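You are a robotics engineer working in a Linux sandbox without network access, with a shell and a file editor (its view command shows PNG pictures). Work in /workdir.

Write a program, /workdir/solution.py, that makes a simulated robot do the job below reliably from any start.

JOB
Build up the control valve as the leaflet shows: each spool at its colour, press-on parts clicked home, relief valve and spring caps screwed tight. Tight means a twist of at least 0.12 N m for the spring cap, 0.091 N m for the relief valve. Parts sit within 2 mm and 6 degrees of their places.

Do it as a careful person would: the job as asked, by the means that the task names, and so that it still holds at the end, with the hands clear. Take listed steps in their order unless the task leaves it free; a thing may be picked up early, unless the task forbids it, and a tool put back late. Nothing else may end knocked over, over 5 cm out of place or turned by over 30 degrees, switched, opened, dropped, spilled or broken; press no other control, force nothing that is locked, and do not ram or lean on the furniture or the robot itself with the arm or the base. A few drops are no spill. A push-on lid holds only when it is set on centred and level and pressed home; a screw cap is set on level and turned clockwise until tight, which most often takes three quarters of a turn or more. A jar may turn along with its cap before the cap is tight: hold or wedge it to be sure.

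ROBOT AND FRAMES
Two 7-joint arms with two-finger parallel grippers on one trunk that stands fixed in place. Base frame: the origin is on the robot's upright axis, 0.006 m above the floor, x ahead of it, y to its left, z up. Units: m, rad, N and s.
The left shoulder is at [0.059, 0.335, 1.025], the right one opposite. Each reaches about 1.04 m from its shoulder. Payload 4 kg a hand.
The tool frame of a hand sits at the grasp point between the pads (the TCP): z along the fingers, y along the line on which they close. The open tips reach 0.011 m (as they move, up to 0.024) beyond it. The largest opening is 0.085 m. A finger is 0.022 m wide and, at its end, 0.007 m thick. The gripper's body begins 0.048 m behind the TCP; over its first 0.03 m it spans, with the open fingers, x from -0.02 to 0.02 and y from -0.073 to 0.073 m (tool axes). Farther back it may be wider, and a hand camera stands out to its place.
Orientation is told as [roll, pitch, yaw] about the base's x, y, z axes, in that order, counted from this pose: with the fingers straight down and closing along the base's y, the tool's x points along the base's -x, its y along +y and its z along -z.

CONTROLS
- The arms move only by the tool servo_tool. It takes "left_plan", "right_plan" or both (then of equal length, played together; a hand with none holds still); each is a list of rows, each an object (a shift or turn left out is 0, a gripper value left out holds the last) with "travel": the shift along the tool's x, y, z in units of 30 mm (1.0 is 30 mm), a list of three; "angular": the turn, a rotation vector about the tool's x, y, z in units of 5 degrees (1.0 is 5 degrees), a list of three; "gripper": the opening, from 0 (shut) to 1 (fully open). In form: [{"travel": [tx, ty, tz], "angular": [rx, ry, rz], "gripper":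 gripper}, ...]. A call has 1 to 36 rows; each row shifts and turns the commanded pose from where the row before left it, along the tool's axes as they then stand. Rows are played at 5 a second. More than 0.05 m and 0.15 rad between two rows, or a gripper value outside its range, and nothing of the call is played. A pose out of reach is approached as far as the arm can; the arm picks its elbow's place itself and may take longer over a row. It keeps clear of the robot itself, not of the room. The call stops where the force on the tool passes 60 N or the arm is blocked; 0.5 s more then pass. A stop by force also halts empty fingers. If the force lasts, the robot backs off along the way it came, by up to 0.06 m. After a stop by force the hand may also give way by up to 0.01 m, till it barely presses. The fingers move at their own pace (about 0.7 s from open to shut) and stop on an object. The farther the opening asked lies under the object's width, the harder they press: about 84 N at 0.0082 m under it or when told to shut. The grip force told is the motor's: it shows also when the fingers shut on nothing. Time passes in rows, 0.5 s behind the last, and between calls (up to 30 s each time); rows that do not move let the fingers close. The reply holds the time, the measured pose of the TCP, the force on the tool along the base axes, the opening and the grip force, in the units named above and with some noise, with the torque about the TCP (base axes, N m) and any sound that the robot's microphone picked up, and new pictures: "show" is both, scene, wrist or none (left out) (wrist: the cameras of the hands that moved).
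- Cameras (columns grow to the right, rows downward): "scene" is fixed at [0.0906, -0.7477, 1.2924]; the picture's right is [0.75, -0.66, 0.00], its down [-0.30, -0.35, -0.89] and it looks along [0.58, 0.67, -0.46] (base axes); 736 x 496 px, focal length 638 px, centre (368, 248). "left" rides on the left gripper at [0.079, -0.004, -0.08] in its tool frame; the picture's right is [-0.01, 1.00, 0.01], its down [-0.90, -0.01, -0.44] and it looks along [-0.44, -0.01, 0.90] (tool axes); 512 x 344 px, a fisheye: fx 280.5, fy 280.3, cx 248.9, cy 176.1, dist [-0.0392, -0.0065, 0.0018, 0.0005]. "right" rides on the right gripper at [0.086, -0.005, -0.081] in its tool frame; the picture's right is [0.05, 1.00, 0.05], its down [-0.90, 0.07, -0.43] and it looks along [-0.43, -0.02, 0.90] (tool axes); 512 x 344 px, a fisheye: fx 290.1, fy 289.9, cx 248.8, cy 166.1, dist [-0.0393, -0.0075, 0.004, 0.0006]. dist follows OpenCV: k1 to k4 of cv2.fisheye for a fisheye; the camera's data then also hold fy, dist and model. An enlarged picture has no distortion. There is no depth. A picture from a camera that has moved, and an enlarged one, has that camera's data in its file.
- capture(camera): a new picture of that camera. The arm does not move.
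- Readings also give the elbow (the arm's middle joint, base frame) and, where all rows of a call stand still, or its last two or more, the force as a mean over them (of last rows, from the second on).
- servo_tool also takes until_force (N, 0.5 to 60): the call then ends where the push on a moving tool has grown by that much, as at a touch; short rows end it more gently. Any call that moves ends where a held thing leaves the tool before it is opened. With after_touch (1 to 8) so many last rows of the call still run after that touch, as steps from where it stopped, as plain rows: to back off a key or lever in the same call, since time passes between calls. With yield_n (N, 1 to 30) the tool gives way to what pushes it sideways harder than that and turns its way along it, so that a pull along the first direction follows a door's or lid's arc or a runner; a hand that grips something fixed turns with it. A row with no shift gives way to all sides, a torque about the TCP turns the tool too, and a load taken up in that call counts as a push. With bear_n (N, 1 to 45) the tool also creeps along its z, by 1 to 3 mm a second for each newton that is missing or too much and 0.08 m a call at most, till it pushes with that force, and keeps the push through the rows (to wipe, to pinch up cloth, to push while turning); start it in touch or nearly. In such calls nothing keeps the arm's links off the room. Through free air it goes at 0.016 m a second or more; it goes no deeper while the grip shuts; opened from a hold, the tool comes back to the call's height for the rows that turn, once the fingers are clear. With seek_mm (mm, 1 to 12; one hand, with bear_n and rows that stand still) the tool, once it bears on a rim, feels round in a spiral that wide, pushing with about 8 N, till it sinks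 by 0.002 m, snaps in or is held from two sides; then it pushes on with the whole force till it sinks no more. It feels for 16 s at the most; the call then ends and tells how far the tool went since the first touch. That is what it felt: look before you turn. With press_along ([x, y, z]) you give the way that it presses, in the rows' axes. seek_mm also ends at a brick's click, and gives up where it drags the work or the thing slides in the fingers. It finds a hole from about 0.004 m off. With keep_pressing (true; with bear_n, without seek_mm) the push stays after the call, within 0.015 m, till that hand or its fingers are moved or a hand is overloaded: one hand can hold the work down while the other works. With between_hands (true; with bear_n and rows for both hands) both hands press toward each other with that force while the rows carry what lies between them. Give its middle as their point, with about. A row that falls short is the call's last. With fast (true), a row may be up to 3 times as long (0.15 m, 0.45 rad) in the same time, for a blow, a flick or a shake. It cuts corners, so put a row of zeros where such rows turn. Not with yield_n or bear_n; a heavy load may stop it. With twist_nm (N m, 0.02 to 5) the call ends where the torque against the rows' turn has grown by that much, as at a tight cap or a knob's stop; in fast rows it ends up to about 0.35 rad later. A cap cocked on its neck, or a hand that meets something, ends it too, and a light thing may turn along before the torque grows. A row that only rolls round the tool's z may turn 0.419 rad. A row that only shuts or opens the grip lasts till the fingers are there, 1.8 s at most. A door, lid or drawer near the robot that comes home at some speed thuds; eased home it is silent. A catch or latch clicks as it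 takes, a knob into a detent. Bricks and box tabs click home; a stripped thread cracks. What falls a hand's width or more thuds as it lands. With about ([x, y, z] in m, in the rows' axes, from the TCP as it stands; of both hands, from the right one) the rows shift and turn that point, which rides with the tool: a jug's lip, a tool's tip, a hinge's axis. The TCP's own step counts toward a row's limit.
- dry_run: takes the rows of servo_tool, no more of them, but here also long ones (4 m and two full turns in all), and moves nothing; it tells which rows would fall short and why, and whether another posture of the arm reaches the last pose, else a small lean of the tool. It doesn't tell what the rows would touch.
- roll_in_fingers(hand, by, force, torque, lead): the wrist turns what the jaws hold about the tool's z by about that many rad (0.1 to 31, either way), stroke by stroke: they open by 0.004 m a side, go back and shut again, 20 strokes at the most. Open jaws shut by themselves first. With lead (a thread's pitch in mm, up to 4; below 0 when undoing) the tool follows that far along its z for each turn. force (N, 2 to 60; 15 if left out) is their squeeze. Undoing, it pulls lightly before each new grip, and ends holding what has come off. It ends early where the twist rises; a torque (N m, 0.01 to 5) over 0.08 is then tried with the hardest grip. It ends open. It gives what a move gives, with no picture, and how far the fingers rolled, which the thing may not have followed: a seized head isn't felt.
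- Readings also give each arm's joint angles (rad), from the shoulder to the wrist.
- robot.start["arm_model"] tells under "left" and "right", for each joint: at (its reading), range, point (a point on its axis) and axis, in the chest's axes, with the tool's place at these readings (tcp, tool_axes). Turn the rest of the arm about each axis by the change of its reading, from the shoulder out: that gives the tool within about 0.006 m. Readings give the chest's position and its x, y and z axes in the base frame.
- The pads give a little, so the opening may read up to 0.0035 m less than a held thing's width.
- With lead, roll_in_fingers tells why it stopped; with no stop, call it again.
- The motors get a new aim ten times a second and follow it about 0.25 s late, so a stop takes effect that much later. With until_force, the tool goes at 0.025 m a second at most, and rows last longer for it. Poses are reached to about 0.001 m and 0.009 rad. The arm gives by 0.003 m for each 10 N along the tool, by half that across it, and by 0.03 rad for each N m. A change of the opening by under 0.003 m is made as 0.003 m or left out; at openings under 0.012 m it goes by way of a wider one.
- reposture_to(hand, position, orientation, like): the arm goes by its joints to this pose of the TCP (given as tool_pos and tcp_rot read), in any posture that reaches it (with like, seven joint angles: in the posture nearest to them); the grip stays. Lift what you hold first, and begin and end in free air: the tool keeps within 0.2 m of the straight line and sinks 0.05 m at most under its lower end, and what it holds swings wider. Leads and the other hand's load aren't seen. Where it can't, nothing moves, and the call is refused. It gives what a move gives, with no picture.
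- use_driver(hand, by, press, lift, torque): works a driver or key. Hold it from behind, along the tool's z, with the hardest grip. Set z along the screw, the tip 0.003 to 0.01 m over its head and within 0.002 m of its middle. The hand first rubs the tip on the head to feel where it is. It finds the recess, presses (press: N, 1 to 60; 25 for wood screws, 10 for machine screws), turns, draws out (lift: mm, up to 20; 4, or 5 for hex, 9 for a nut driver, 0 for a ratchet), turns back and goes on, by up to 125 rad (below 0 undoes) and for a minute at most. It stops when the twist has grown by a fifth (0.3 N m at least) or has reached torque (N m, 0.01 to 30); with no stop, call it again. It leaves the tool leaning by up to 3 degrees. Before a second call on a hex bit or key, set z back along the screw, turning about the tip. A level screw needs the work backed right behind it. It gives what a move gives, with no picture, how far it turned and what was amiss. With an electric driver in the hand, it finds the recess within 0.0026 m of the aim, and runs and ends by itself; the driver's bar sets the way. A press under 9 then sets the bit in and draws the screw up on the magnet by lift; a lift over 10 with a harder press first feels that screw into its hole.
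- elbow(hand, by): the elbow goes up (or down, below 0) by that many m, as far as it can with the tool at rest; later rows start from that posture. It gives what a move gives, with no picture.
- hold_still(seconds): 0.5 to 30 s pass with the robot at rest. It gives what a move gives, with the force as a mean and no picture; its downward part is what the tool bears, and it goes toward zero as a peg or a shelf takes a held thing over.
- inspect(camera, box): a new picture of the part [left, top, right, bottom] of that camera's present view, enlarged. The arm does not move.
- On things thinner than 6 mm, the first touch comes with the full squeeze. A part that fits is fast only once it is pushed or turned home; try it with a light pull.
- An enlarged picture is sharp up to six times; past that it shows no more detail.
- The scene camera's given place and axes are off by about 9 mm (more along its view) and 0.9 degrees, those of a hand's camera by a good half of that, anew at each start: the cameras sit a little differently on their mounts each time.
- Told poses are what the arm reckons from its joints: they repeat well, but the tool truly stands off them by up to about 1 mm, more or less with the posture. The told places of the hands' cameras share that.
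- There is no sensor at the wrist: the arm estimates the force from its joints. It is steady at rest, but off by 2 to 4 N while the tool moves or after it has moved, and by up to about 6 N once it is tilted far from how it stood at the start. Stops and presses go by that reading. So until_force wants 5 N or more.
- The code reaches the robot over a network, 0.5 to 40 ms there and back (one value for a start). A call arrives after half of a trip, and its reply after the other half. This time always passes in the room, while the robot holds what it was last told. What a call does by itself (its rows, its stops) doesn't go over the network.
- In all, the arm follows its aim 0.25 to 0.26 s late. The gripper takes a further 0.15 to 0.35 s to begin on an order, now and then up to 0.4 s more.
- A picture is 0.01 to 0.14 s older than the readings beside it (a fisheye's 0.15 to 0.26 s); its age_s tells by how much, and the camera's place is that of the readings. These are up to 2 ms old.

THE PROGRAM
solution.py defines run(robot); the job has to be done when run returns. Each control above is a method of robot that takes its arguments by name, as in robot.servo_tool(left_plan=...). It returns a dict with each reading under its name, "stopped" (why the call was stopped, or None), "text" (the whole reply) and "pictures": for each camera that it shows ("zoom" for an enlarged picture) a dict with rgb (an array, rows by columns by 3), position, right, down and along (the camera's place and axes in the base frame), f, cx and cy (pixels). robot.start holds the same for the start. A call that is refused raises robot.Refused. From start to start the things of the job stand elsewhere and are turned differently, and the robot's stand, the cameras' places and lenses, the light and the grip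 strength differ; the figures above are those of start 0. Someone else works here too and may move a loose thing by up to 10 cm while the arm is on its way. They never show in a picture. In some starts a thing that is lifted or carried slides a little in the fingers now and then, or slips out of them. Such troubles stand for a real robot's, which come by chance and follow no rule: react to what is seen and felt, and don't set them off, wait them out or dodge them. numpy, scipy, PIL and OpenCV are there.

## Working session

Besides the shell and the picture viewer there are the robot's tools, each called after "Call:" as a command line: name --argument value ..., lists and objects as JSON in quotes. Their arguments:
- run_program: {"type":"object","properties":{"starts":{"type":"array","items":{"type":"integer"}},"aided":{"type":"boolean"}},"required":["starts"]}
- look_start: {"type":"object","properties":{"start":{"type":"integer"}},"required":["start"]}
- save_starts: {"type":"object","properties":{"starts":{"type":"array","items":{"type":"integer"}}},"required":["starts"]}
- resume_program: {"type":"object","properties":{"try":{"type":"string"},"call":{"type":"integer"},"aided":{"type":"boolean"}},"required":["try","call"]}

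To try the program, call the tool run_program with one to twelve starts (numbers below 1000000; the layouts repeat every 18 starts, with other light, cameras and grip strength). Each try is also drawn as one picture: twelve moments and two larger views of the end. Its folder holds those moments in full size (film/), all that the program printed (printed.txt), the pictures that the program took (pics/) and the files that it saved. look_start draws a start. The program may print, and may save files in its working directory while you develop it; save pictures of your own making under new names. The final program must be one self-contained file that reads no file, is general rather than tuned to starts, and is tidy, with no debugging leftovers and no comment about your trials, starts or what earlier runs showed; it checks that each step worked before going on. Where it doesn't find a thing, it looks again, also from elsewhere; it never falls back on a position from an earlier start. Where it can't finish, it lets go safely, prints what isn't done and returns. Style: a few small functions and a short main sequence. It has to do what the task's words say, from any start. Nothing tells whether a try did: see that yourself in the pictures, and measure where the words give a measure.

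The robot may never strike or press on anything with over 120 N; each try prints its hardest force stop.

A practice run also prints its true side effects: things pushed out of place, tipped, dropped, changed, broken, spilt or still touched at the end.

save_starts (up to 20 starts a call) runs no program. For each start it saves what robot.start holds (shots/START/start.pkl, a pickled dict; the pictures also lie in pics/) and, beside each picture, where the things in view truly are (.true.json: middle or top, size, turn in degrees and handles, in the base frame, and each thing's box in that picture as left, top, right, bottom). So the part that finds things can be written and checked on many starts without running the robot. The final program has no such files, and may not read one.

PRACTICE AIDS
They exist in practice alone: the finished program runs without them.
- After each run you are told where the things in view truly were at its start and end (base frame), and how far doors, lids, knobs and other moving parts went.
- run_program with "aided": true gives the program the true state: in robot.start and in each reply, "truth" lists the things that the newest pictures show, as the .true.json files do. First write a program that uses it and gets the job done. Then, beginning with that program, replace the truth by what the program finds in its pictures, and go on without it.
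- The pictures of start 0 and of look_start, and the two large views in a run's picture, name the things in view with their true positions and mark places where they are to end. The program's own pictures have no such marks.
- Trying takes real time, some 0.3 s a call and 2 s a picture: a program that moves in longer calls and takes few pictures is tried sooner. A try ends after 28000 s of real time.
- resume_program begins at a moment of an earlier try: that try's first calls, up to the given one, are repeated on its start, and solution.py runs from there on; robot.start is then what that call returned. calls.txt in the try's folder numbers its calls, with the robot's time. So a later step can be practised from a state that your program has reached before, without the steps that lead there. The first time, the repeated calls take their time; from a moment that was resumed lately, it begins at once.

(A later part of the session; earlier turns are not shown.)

View /workdir/runs/002_start0/z0.png

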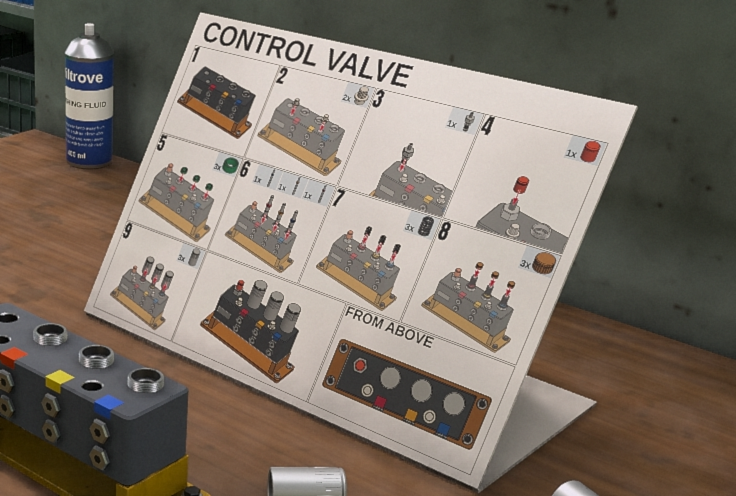

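View /workdir/runs/002_start0/z1.png

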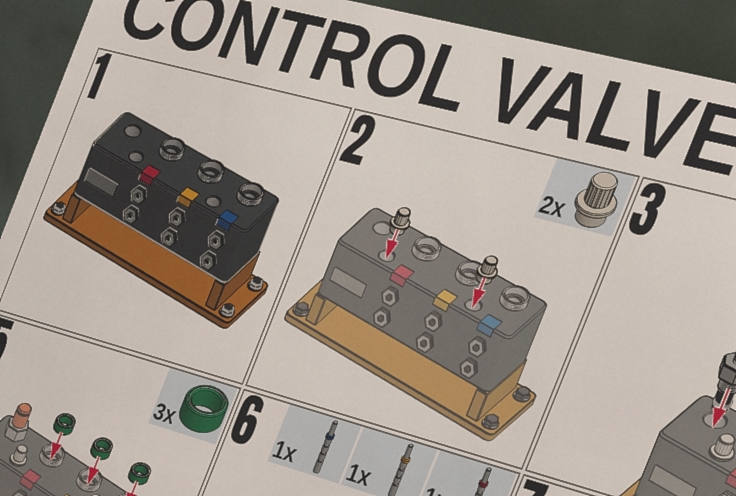

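View /workdir/runs/002_start0/z2.png

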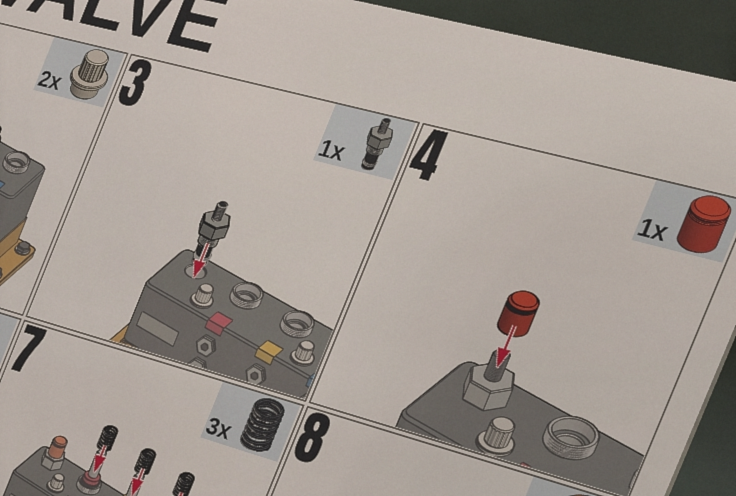

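View /workdir/runs/002_start0/z3.png

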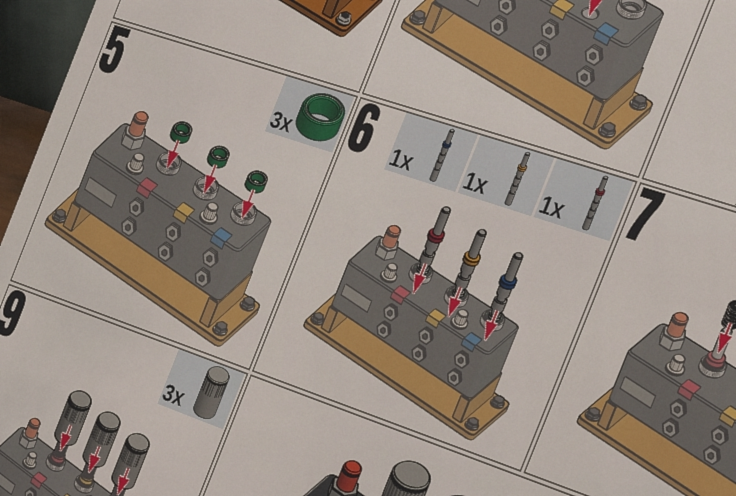

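View /workdir/runs/002_start0/z4.png

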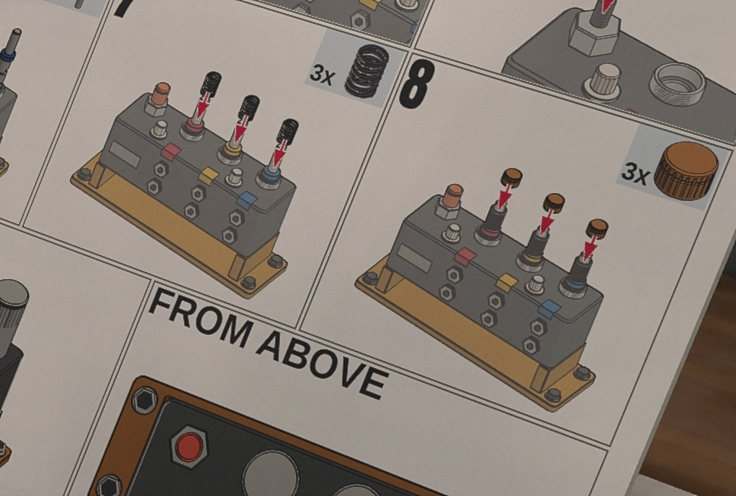

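View /workdir/runs/002_start0/z5.png

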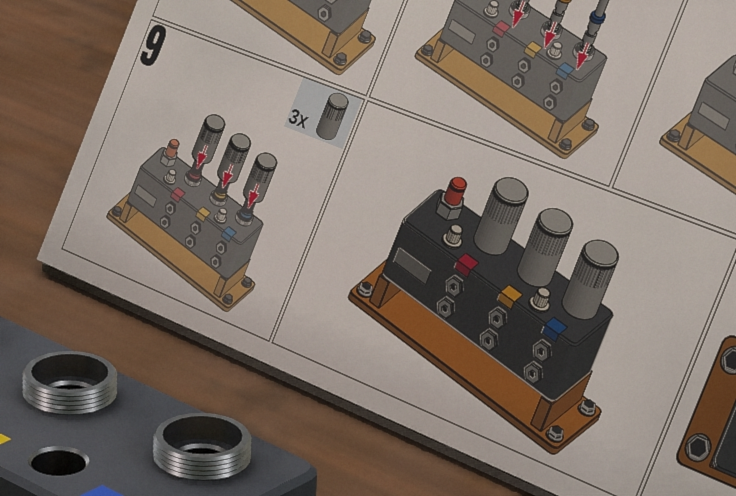

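View /workdir/runs/002_start0/z6.png

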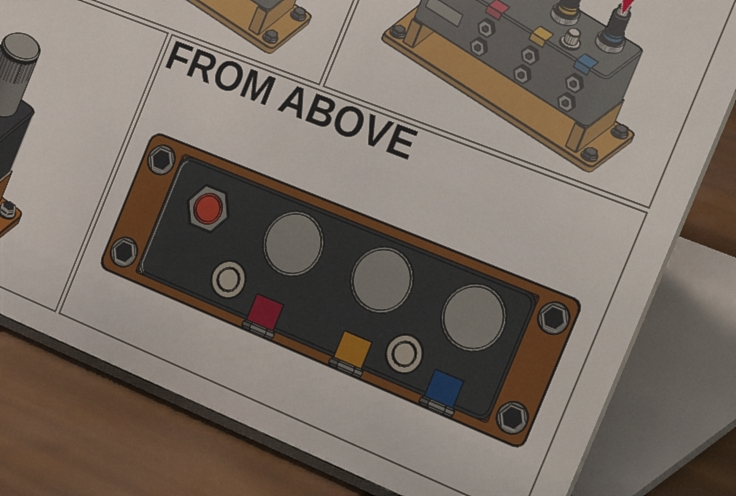

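View /workdir/runs/002_start0/z7.png

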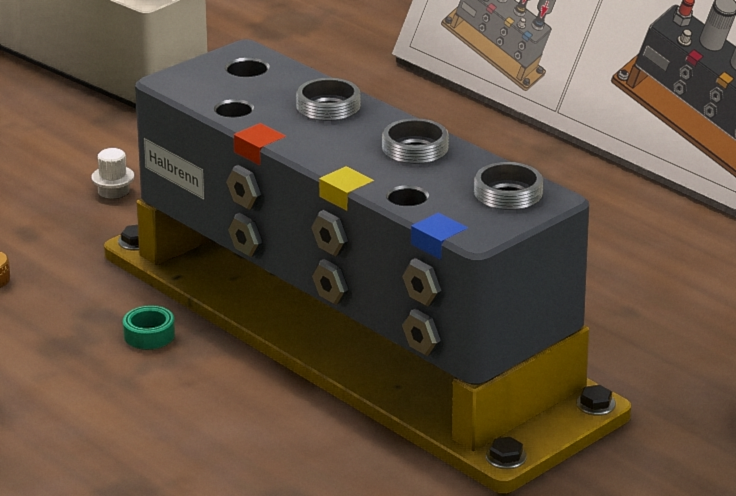

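View /workdir/runs/002_start0/z8.png

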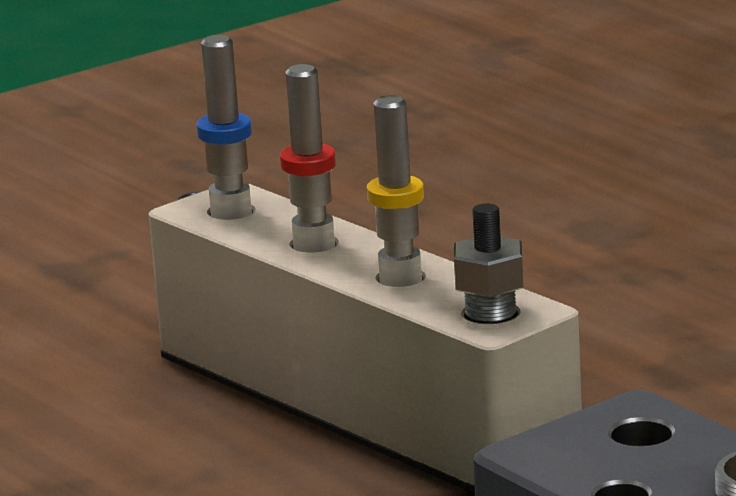

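View /workdir/runs/002_start0/z9.png

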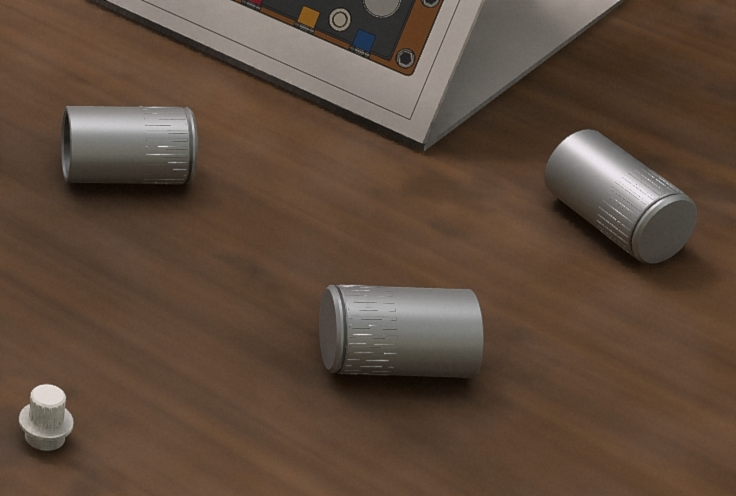

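View /workdir/runs/002_start0/z10.png

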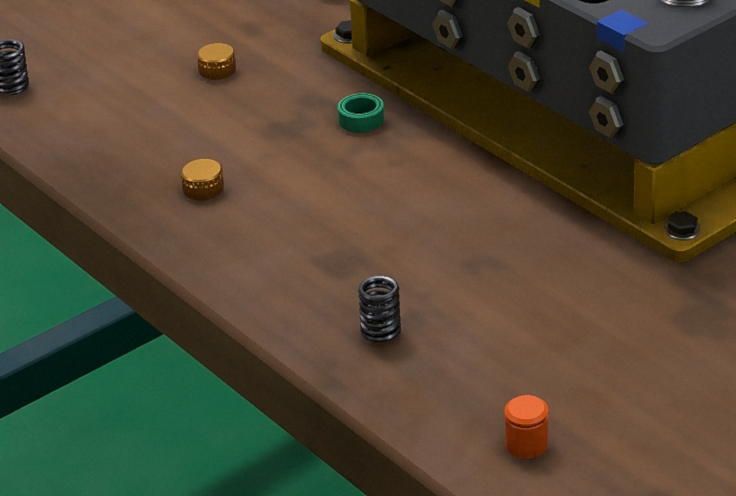

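```bash
cd /workdir && mkdir -p tmp && python3 -c "
import cv2,numpy as np
for k in range(3):
    ims=[cv2.imread(f'shots/{i}/pics/000_scene.png') for i in range(6*k,6*k+6)]
    for i,im in enumerate(ims): cv2.putText(im,str(6*k+i),(10,30),0,1,(0,255,255),2)
    cv2.imwrite(f'tmp/m{k}.png',np.vstack([np.hstack(ims[2*j:2*j+2]) for j in range(3)]))
"
python3 - <<'EOF'
import json,pickle
for s in range(18):
    seen={}
    for c in ['scene','left','right']:
        d=json.load(open(f'/workdir/shots/{s}/pics/000_{c}.true.json'))
        for t in d['things']:
            seen[(t['name'],tuple(t['centre']))]=t
    st=pickle.load(open(f'/workdir/shots/{s}/start.pkl','rb'))
    print('==',s,len(seen),st['pictures']['scene']['position'],st['pictures']['scene']['f'],st['left_tool_pos'],st['right_tool_pos'], [k for k in d if k!='things'])
    if s<4:
      for k in sorted(seen):
        t=seen[k]; print('  ',t['name'],t['centre'],t['size'],t['yaw'],t['tilt'],t['foot_top_z'],[x for x in t if x not in('name','centre','size','yaw','tilt','foot_top_z','box')])
EOF
```

```text
== 0 16 [ 0.0906 -0.7477  1.2924] 637.5 [0.474, 0.2651, 1.0737] [0.3727, -0.0512, 1.0538] ['time_s']
   blue-collared spool [0.699, 0.339, 0.799] [0.019, 0.019, 0.122] -85.0 0 [0.738, 0.86] []
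   centring spring [0.465, 0.14, 0.746] [0.017, 0.017, 0.024] -126.0 0 [0.734, 0.758] []
   centring spring [0.493, -0.138, 0.746] [0.017, 0.017, 0.024] -48.0 0 [0.734, 0.758] []
   centring spring [0.739, 0.437, 0.746] [0.017, 0.017, 0.024] -70.0 0 [0.734, 0.758] []
   port plug [0.592, -0.326, 0.745] [0.02, 0.02, 0.021] -153.0 0 [0.734, 0.756] []
   port plug [0.641, 0.121, 0.745] [0.02, 0.02, 0.021] 74.0 0 [0.734, 0.756] []
   red-collared spool [0.706, 0.294, 0.799] [0.019, 0.019, 0.122] -15.0 0 [0.738, 0.86] []
   relief valve [0.72, 0.202, 0.803] [0.027, 0.023, 0.059] 56.0 0 [0.773, 0.833] []
   spool seal [0.537, 0.305, 0.739] [0.022, 0.022, 0.009] -39.0 0 [0.734, 0.744] []
   spool seal [0.579, -0.419, 0.739] [0.022, 0.022, 0.009] 175.0 0 [0.734, 0.744] []
   spool seal [0.58, 0.002, 0.739] [0.022, 0.022, 0.009] 6.0 0 [0.734, 0.744] []
   spring cap [0.749, -0.23, 0.751] [0.034, 0.034, 0.057] -41.0 90 [0.734, 0.769] []
   spring retainer [0.491, 0.001, 0.74] [0.019, 0.019, 0.011] 93.0 0 [0.734, 0.745] []
   spring retainer [0.551, 0.088, 0.74] [0.019, 0.019, 0.011] -62.0 0 [0.734, 0.745] []
   tamper cap [0.496, -0.232, 0.744] [0.017, 0.017, 0.019] 143.0 0 [0.734, 0.753] []
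   yellow-collared spool [0.713, 0.248, 0.799] [0.019, 0.019, 0.122] 125.0 0 [0.738, 0.86] []
== 1 16 [ 0.1931 -0.8811  1.1103] 606.3 [0.4772, 0.26, 1.0578] [0.4321, -0.1572, 1.0792] ['time_s']
   blue-collared spool [0.73, 0.169, 0.811] [0.021, 0.021, 0.13] -82.0 0 [0.746, 0.876] []
   centring spring [0.473, 0.187, 0.755] [0.018, 0.018, 0.025] -22.0 0 [0.742, 0.768] []
   centring spring [0.49, -0.144, 0.755] [0.018, 0.018, 0.025] 109.0 0 [0.742, 0.768] []
   centring spring [0.589, -0.249, 0.755] [0.018, 0.018, 0.025] -27.0 0 [0.742, 0.768] []
   port plug [0.622, 0.108, 0.754] [0.022, 0.022, 0.023] 4.0 0 [0.743, 0.765] []
   port plug [0.634, 0.154, 0.754] [0.022, 0.022, 0.023] 27.0 0 [0.743, 0.765] []
   red-collared spool [0.724, 0.217, 0.811] [0.021, 0.021, 0.13] -120.0 0 [0.746, 0.876] []
   relief valve [0.742, 0.071, 0.815] [0.028, 0.025, 0.063] 14.0 0 [0.784, 0.847] []
   spool seal [0.537, -0.067, 0.747] [0.024, 0.024, 0.01] 4.0 0 [0.743, 0.752] []
   spool seal [0.56, -0.166, 0.747] [0.024, 0.024, 0.01] -125.0 0 [0.743, 0.752] []
   spool seal [0.592, -0.473, 0.747] [0.024, 0.024, 0.01] -34.0 0 [0.743, 0.752] []
   spring retainer [0.484, 0.003, 0.748] [0.02, 0.02, 0.012] 103.0 0 [0.743, 0.754] []
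   spring retainer [0.544, -0.125, 0.748] [0.02, 0.02, 0.012] -100.0 0 [0.743, 0.754] []
   spring retainer [0.57, 0.057, 0.748] [0.02, 0.02, 0.012] -138.0 0 [0.743, 0.754] []
   tamper cap [0.52, -0.386, 0.752] [0.018, 0.018, 0.02] 173.0 0 [0.742, 0.762] []
   yellow-collared spool [0.736, 0.12, 0.811] [0.021, 0.021, 0.13] -62.0 0 [0.746, 0.876] []
== 2 16 [ 0.2305 -0.6823  1.1302] 648.2 [0.5133, 0.3813, 1.0586] [0.4528, -0.0802, 1.0601] ['time_s']
   blue-collared spool [0.558, 0.425, 0.805] [0.022, 0.022, 0.136] -99.0 0 [0.737, 0.873] []
   centring spring [0.516, -0.042, 0.746] [0.019, 0.019, 0.027] 1.0 0 [0.733, 0.759] []
   centring spring [0.537, -0.178, 0.746] [0.019, 0.019, 0.027] 89.0 0 [0.733, 0.759] []
   centring spring [0.758, 0.287, 0.746] [0.019, 0.019, 0.027] 173.0 0 [0.733, 0.759] []
   port plug [0.438, 0.188, 0.744] [0.023, 0.023, 0.024] 3.0 0 [0.732, 0.756] []
   port plug [0.57, -0.193, 0.744] [0.023, 0.023, 0.024] -103.0 0 [0.732, 0.756] []
   red-collared spool [0.564, 0.322, 0.805] [0.022, 0.022, 0.136] -1.0 0 [0.737, 0.873] []
   relief valve [0.567, 0.271, 0.809] [0.03, 0.026, 0.066] -148.0 0 [0.776, 0.842] []
   spool seal [0.498, 0.038, 0.738] [0.025, 0.025, 0.01] -76.0 0 [0.732, 0.743] []
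   spool seal [0.557, -0.1, 0.738] [0.025, 0.025, 0.01] 126.0 0 [0.732, 0.743] []
   spool seal [0.68, -0.079, 0.738] [0.025, 0.025, 0.01] 61.0 0 [0.732, 0.743] []
   spring retainer [0.433, 0.377, 0.739] [0.021, 0.021, 0.012] 153.0 0 [0.733, 0.745] []
   spring retainer [0.483, 0.133, 0.739] [0.021, 0.021, 0.012] -33.0 0 [0.733, 0.745] []
   spring retainer [0.755, -0.104, 0.739] [0.021, 0.021, 0.012] 120.0 0 [0.733, 0.745] []
   tamper cap [0.667, 0.304, 0.743] [0.019, 0.019, 0.021] -178.0 0 [0.732, 0.753] []
   yellow-collared spool [0.561, 0.374, 0.805] [0.022, 0.022, 0.136] -146.0 0 [0.737, 0.873] []
== 3 16 [ 0.2337 -0.975   1.0918] 671.8 [0.4195, 0.1871, 1.1053] [0.4315, -0.1585, 1.0601] ['time_s']
   blue-collared spool [0.745, 0.202, 0.821] [0.021, 0.021, 0.134] 150.0 0 [0.754, 0.888] []
   centring spring [0.536, -0.006, 0.763] [0.019, 0.019, 0.026] 34.0 0 [0.75, 0.776] []
   centring spring [0.544, -0.418, 0.763] [0.019, 0.019, 0.026] -175.0 0 [0.75, 0.776] []
   centring spring [0.637, 0.116, 0.763] [0.019, 0.019, 0.026] 59.0 0 [0.75, 0.776] []
   port plug [0.543, -0.216, 0.761] [0.022, 0.022, 0.023] -70.0 0 [0.75, 0.773] []
   port plug [0.553, -0.081, 0.761] [0.022, 0.022, 0.023] 37.0 0 [0.75, 0.773] []
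   red-collared spool [0.733, 0.252, 0.821] [0.021, 0.021, 0.134] 69.0 0 [0.754, 0.888] []
   relief valve [0.771, 0.104, 0.825] [0.029, 0.025, 0.065] -35.0 0 [0.792, 0.857] []
   spool seal [0.567, 0.196, 0.755] [0.024, 0.024, 0.01] 60.0 0 [0.75, 0.76] []
   spool seal [0.75, -0.073, 0.755] [0.024, 0.024, 0.01] 128.0 0 [0.75, 0.76] []
   spring cap [0.737, -0.27, 0.781] [0.038, 0.038, 0.062] -135.0 0 [0.75, 0.812] []
   spring retainer [0.502, 0.26, 0.756] [0.02, 0.02, 0.012] 29.0 0 [0.75, 0.762] []
   spring retainer [0.527, -0.158, 0.756] [0.02, 0.02, 0.012] 130.0 0 [0.75, 0.762] []
   spring retainer [0.733, -0.204, 0.756] [0.02, 0.02, 0.012] -62.0 0 [0.75, 0.762] []
   tamper cap [0.558, -0.281, 0.76] [0.018, 0.018, 0.02] 114.0 0 [0.75, 0.77] []
   yellow-collared spool [0.758, 0.153, 0.821] [0.021, 0.021, 0.134] -116.0 0 [0.754, 0.888] []
== 4 16 [0.543  0.9084 1.341 ] 574.6 [0.4561, 0.2946, 1.071] [0.4456, -0.1147, 1.0633] ['time_s']
== 5 16 [-0.1259  0.8157  1.1672] 681.4 [0.4463, 0.6058, 1.0536] [0.3751, 0.0233, 1.042] ['time_s']
== 6 16 [ 0.3167 -0.8806  1.2521] 577.0 [0.405, 0.2175, 1.0939] [0.4293, -0.1642, 1.0873] ['time_s']
== 7 16 [ 0.13   -0.84    1.2841] 604.1 [0.4663, 0.2789, 1.0702] [0.4456, -0.114, 1.0757] ['time_s']
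== 8 16 [ 0.0104 -0.7279  1.0877] 606.7 [0.4929, 0.2292, 1.0413] [0.4241, -0.1778, 1.1218] ['time_s']
== 9 16 [0.3293 0.794  1.2864] 578.1 [0.4176, 0.1937, 1.0825] [0.4285, -0.165, 1.0989] ['time_s']
== 10 16 [ 0.2043 -0.827   1.1197] 646.4 [0.4819, 0.2505, 1.0493] [0.4986, -0.2158, 1.0441] ['time_s']
== 11 16 [ 0.0851 -0.8232  1.1952] 677.9 [0.4796, 0.2557, 1.0635] [0.5161, -0.1702, 1.039] ['time_s']
== 12 16 [ 0.2217 -0.9249  1.1663] 619.6 [0.4345, 0.3274, 1.1115] [0.444, -0.1164, 1.0957] ['time_s']
== 13 16 [-0.0717 -0.9373  1.0919] 681.4 [0.5201, 0.1581, 1.0352] [0.4352, -0.1493, 1.1151] ['time_s']
== 14 16 [-0.1263 -1.205   1.2652] 681.4 [0.4386, 0.1391, 1.0641] [0.4171, -0.1953, 1.0874] ['time_s']
== 15 16 [ 0.2063 -1.2385  1.405 ] 681.4 [0.4285, 0.1668, 1.122] [0.4606, -0.2877, 1.0631] ['time_s']
== 16 16 [ 0.1535 -0.8579  1.0971] 566.0 [0.4265, 0.1709, 1.0933] [0.4386, -0.1403, 1.11] ['time_s']
== 17 16 [-0.1764 -1.0511  1.3182] 681.4 [0.4096, 0.2087, 1.1324] [0.507, -0.1961, 1.0517] ['time_s']
```

View /workdir/tmp/m0.png

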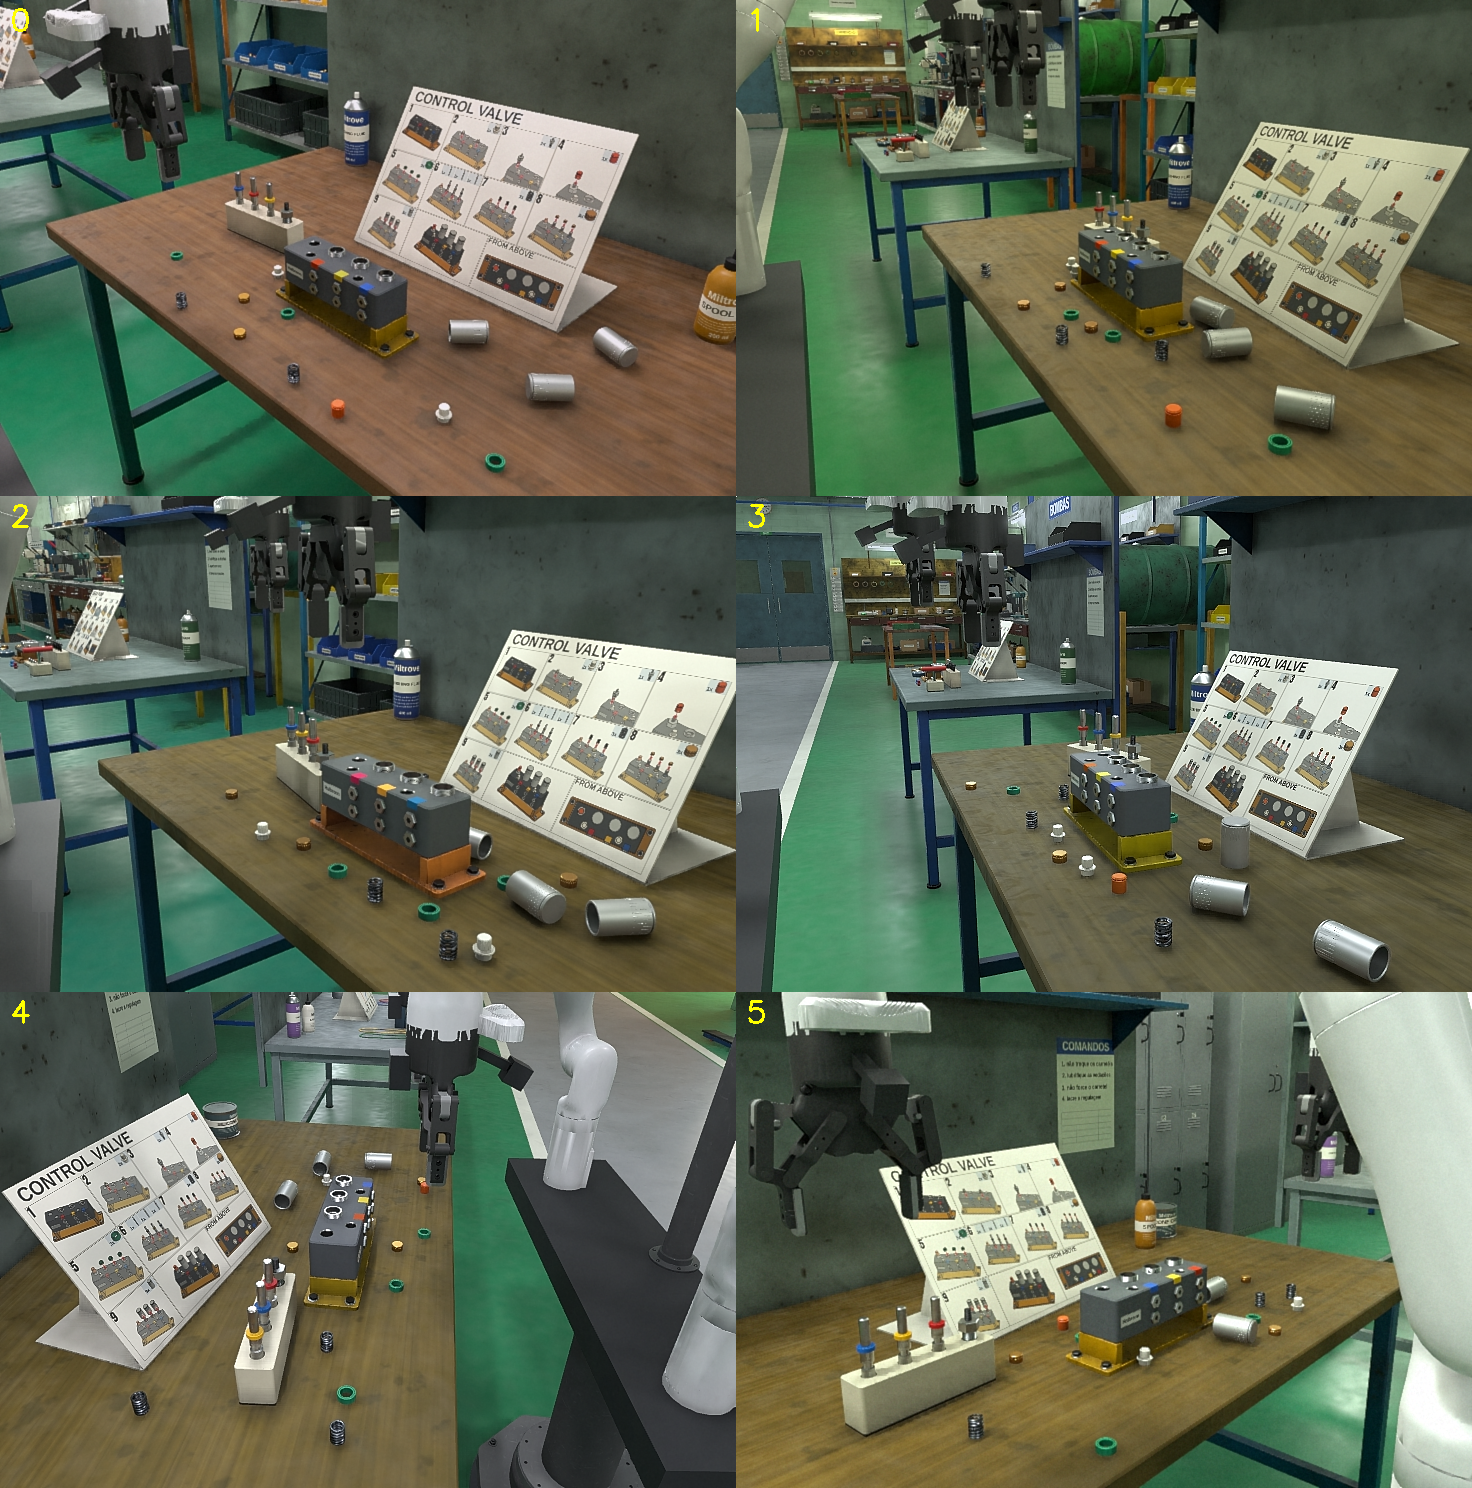

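View /workdir/tmp/m1.png

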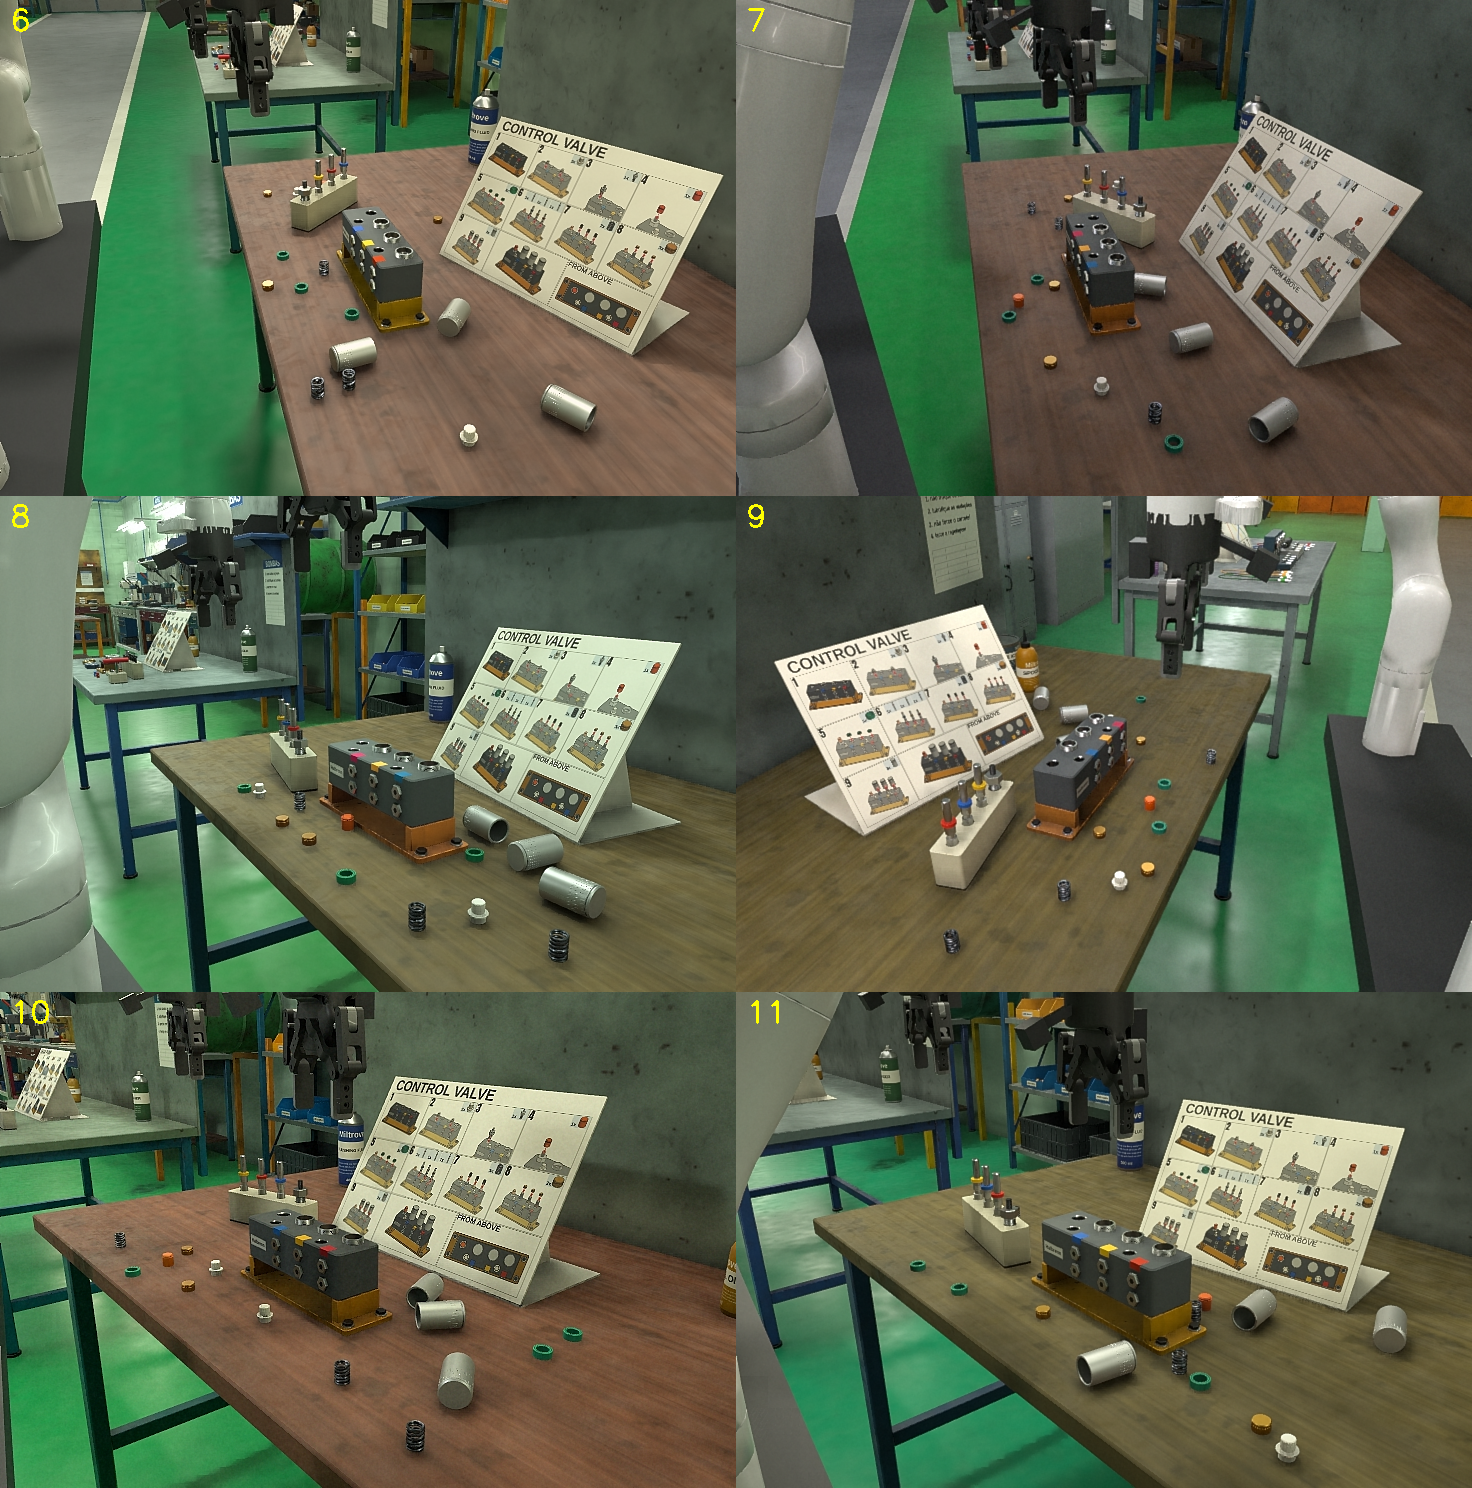

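View /workdir/tmp/m2.png

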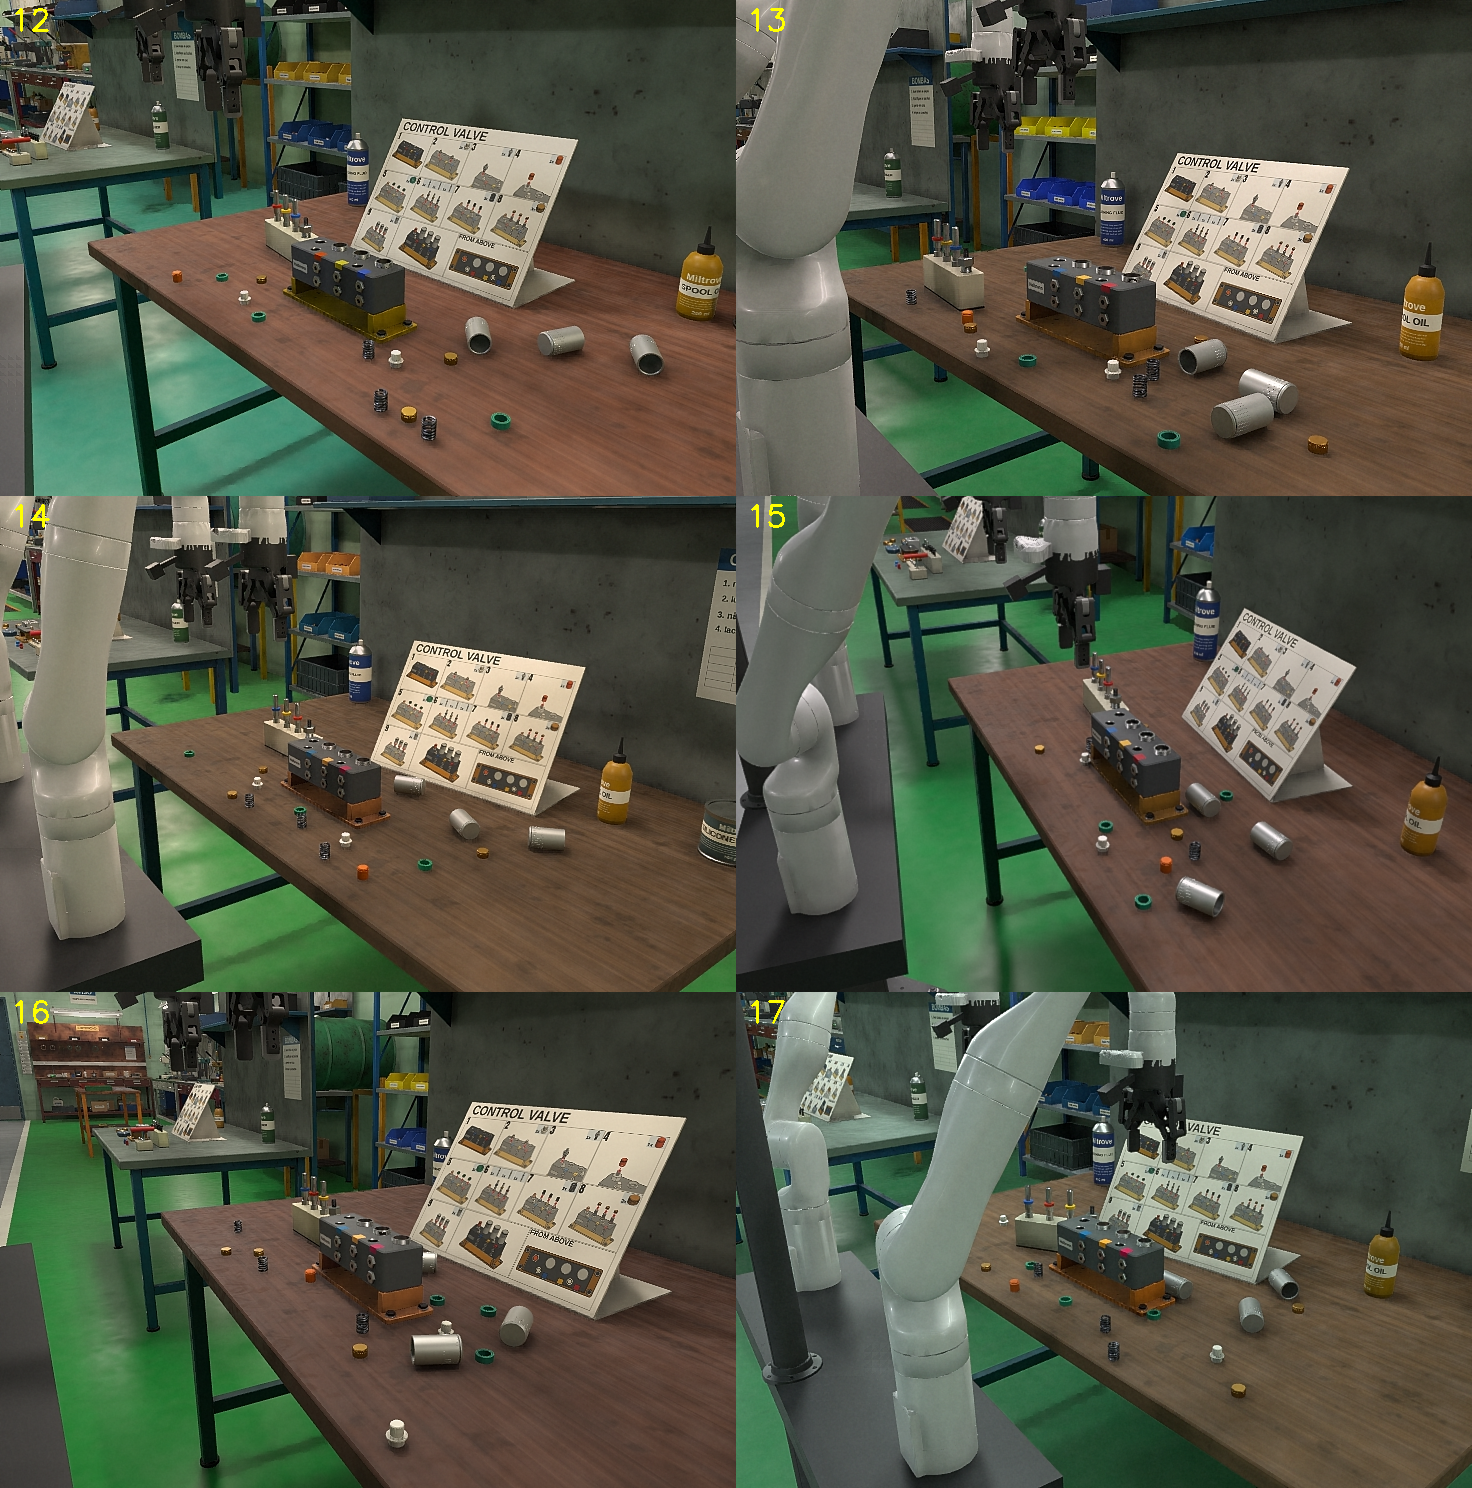

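```bash
cd /workdir && python3 - <<'EOF'
import json,pickle,numpy as np,collections
allp=collections.defaultdict(list)
for s in range(18):
    d=json.load(open(f'/workdir/shots/{s}/pics/000_scene.true.json'))
    T=d['things']
    sp=[t for t in T if 'collared' in t['name']][0]
    cnt=collections.Counter(t['name'] for t in T)
    print(s,'spool',sp['size'],sp['foot_top_z'],'table',min(t['foot_top_z'][0] for t in T),[(t['name'],t['tilt']) for t in T if t['tilt']!=0], {k:v for k,v in cnt.items() if 'collared' not in k})
    for t in T: allp[t['name']].append(t['centre']+list(np.array(t['size'])/sp['size'][2]*0.13))
for k,v in allp.items():
    v=np.array(v); print(k,len(v),v.min(0)[:3],v.max(0)[:3],(v.mean(0)[3:]*1000).round(2))
EOF
```

```text
0 spool [0.019, 0.019, 0.122] [0.738, 0.86] table 0.734 [('spring cap', 90)] {'centring spring': 3, 'port plug': 2, 'relief valve': 1, 'tamper cap': 1, 'spool seal': 3, 'spring retainer': 2, 'spring cap': 1}
1 spool [0.021, 0.021, 0.13] [0.746, 0.876] table 0.742 [] {'centring spring': 3, 'port plug': 2, 'relief valve': 1, 'tamper cap': 1, 'spool seal': 3, 'spring retainer': 3}
2 spool [0.022, 0.022, 0.136] [0.737, 0.873] table 0.732 [] {'centring spring': 3, 'port plug': 2, 'relief valve': 1, 'tamper cap': 1, 'spool seal': 3, 'spring retainer': 3}
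3 spool [0.021, 0.021, 0.134] [0.754, 0.888] table 0.75 [] {'centring spring': 3, 'port plug': 2, 'relief valve': 1, 'tamper cap': 1, 'spool seal': 2, 'spring retainer': 3, 'spring cap': 1}
4 spool [0.023, 0.023, 0.143] [0.737, 0.879] table 0.732 [] {'centring spring': 3, 'port plug': 2, 'relief valve': 1, 'tamper cap': 1, 'spool seal': 3, 'spring retainer': 3}
5 spool [0.021, 0.021, 0.132] [0.753, 0.886] table 0.749 [] {'centring spring': 3, 'port plug': 2, 'relief valve': 1, 'tamper cap': 1, 'spool seal': 3, 'spring retainer': 3}
6 spool [0.02, 0.02, 0.127] [0.736, 0.862] table 0.732 [] {'centring spring': 3, 'port plug': 2, 'relief valve': 1, 'tamper cap': 1, 'spool seal': 3, 'spring retainer': 3}
7 spool [0.02, 0.02, 0.124] [0.734, 0.858] table 0.73 [] {'centring spring': 3, 'port plug': 2, 'relief valve': 1, 'tamper cap': 1, 'spool seal': 3, 'spring retainer': 3}
8 spool [0.022, 0.022, 0.138] [0.738, 0.876] table 0.734 [('spring cap', 90)] {'centring spring': 3, 'port plug': 2, 'relief valve': 1, 'tamper cap': 1, 'spool seal': 3, 'spring retainer': 2, 'spring cap': 1}
9 spool [0.02, 0.02, 0.127] [0.753, 0.88] table 0.749 [] {'centring spring': 3, 'port plug': 2, 'relief valve': 1, 'tamper cap': 1, 'spool seal': 3, 'spring retainer': 3}
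10 spool [0.02, 0.02, 0.128] [0.75, 0.878] table 0.746 [] {'centring spring': 3, 'port plug': 2, 'relief valve': 1, 'tamper cap': 1, 'spool seal': 3, 'spring retainer': 3}
11 spool [0.022, 0.022, 0.14] [0.738, 0.878] table 0.734 [('spring cap', 90)] {'centring spring': 3, 'port plug': 2, 'relief valve': 1, 'tamper cap': 1, 'spool seal': 3, 'spring retainer': 2, 'spring cap': 1}
12 spool [0.02, 0.02, 0.127] [0.739, 0.866] table 0.735 [] {'centring spring': 3, 'port plug': 2, 'relief valve': 1, 'tamper cap': 1, 'spool seal': 3, 'spring retainer': 3}
13 spool [0.022, 0.022, 0.137] [0.744, 0.881] table 0.74 [] {'centring spring': 3, 'port plug': 2, 'relief valve': 1, 'tamper cap': 1, 'spool seal': 3, 'spring retainer': 3}
14 spool [0.02, 0.02, 0.126] [0.737, 0.864] table 0.734 [] {'centring spring': 3, 'port plug': 2, 'relief valve': 1, 'tamper cap': 1, 'spool seal': 3, 'spring retainer': 3}
15 spool [0.021, 0.021, 0.134] [0.74, 0.874] table 0.735 [] {'centring spring': 3, 'port plug': 2, 'relief valve': 1, 'tamper cap': 1, 'spool seal': 3, 'spring retainer': 3}
16 spool [0.02, 0.02, 0.127] [0.746, 0.873] table 0.742 [] {'centring spring': 3, 'port plug': 2, 'relief valve': 1, 'tamper cap': 1, 'spool seal': 3, 'spring retainer': 3}
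17 spool [0.022, 0.022, 0.14] [0.742, 0.881] table 0.737 [] {'centring spring': 3, 'port plug': 2, 'relief valve': 1, 'tamper cap': 1, 'spool seal': 3, 'spring retainer': 3}
red-collared spool 18 [0.481 0.102 0.796] [0.733 0.441 0.821] [ 20.6  20.6 130. ]
centring spring 54 [ 0.356 -0.449  0.743] [0.826 0.458 0.763] [18.3  18.3  25.43]
yellow-collared spool 18 [0.476 0.12  0.796] [0.758 0.491 0.821] [ 20.6  20.6 130. ]
blue-collared spool 18 [0.472 0.124 0.796] [0.745 0.54  0.821] [ 20.6  20.6 130. ]
port plug 36 [ 0.369 -0.466  0.741] [0.774 0.419 0.761] [21.59 21.59 22.58]
relief valve 18 [0.467 0.054 0.8  ] [0.771 0.392 0.825] [28.5  24.55 63.03]
tamper cap 18 [ 0.372 -0.443  0.74 ] [0.753 0.38  0.76 ] [17.65 17.65 19.67]
spool seal 53 [ 0.349 -0.49   0.735] [0.798 0.361 0.755] [23.57 23.57  9.93]
spring retainer 51 [ 0.37  -0.539  0.736] [0.847 0.381 0.756] [19.66 19.66 11.89]
spring cap 4 [ 0.684 -0.27   0.751] [ 0.749 -0.205  0.781] [36.51 36.51 60.38]
```

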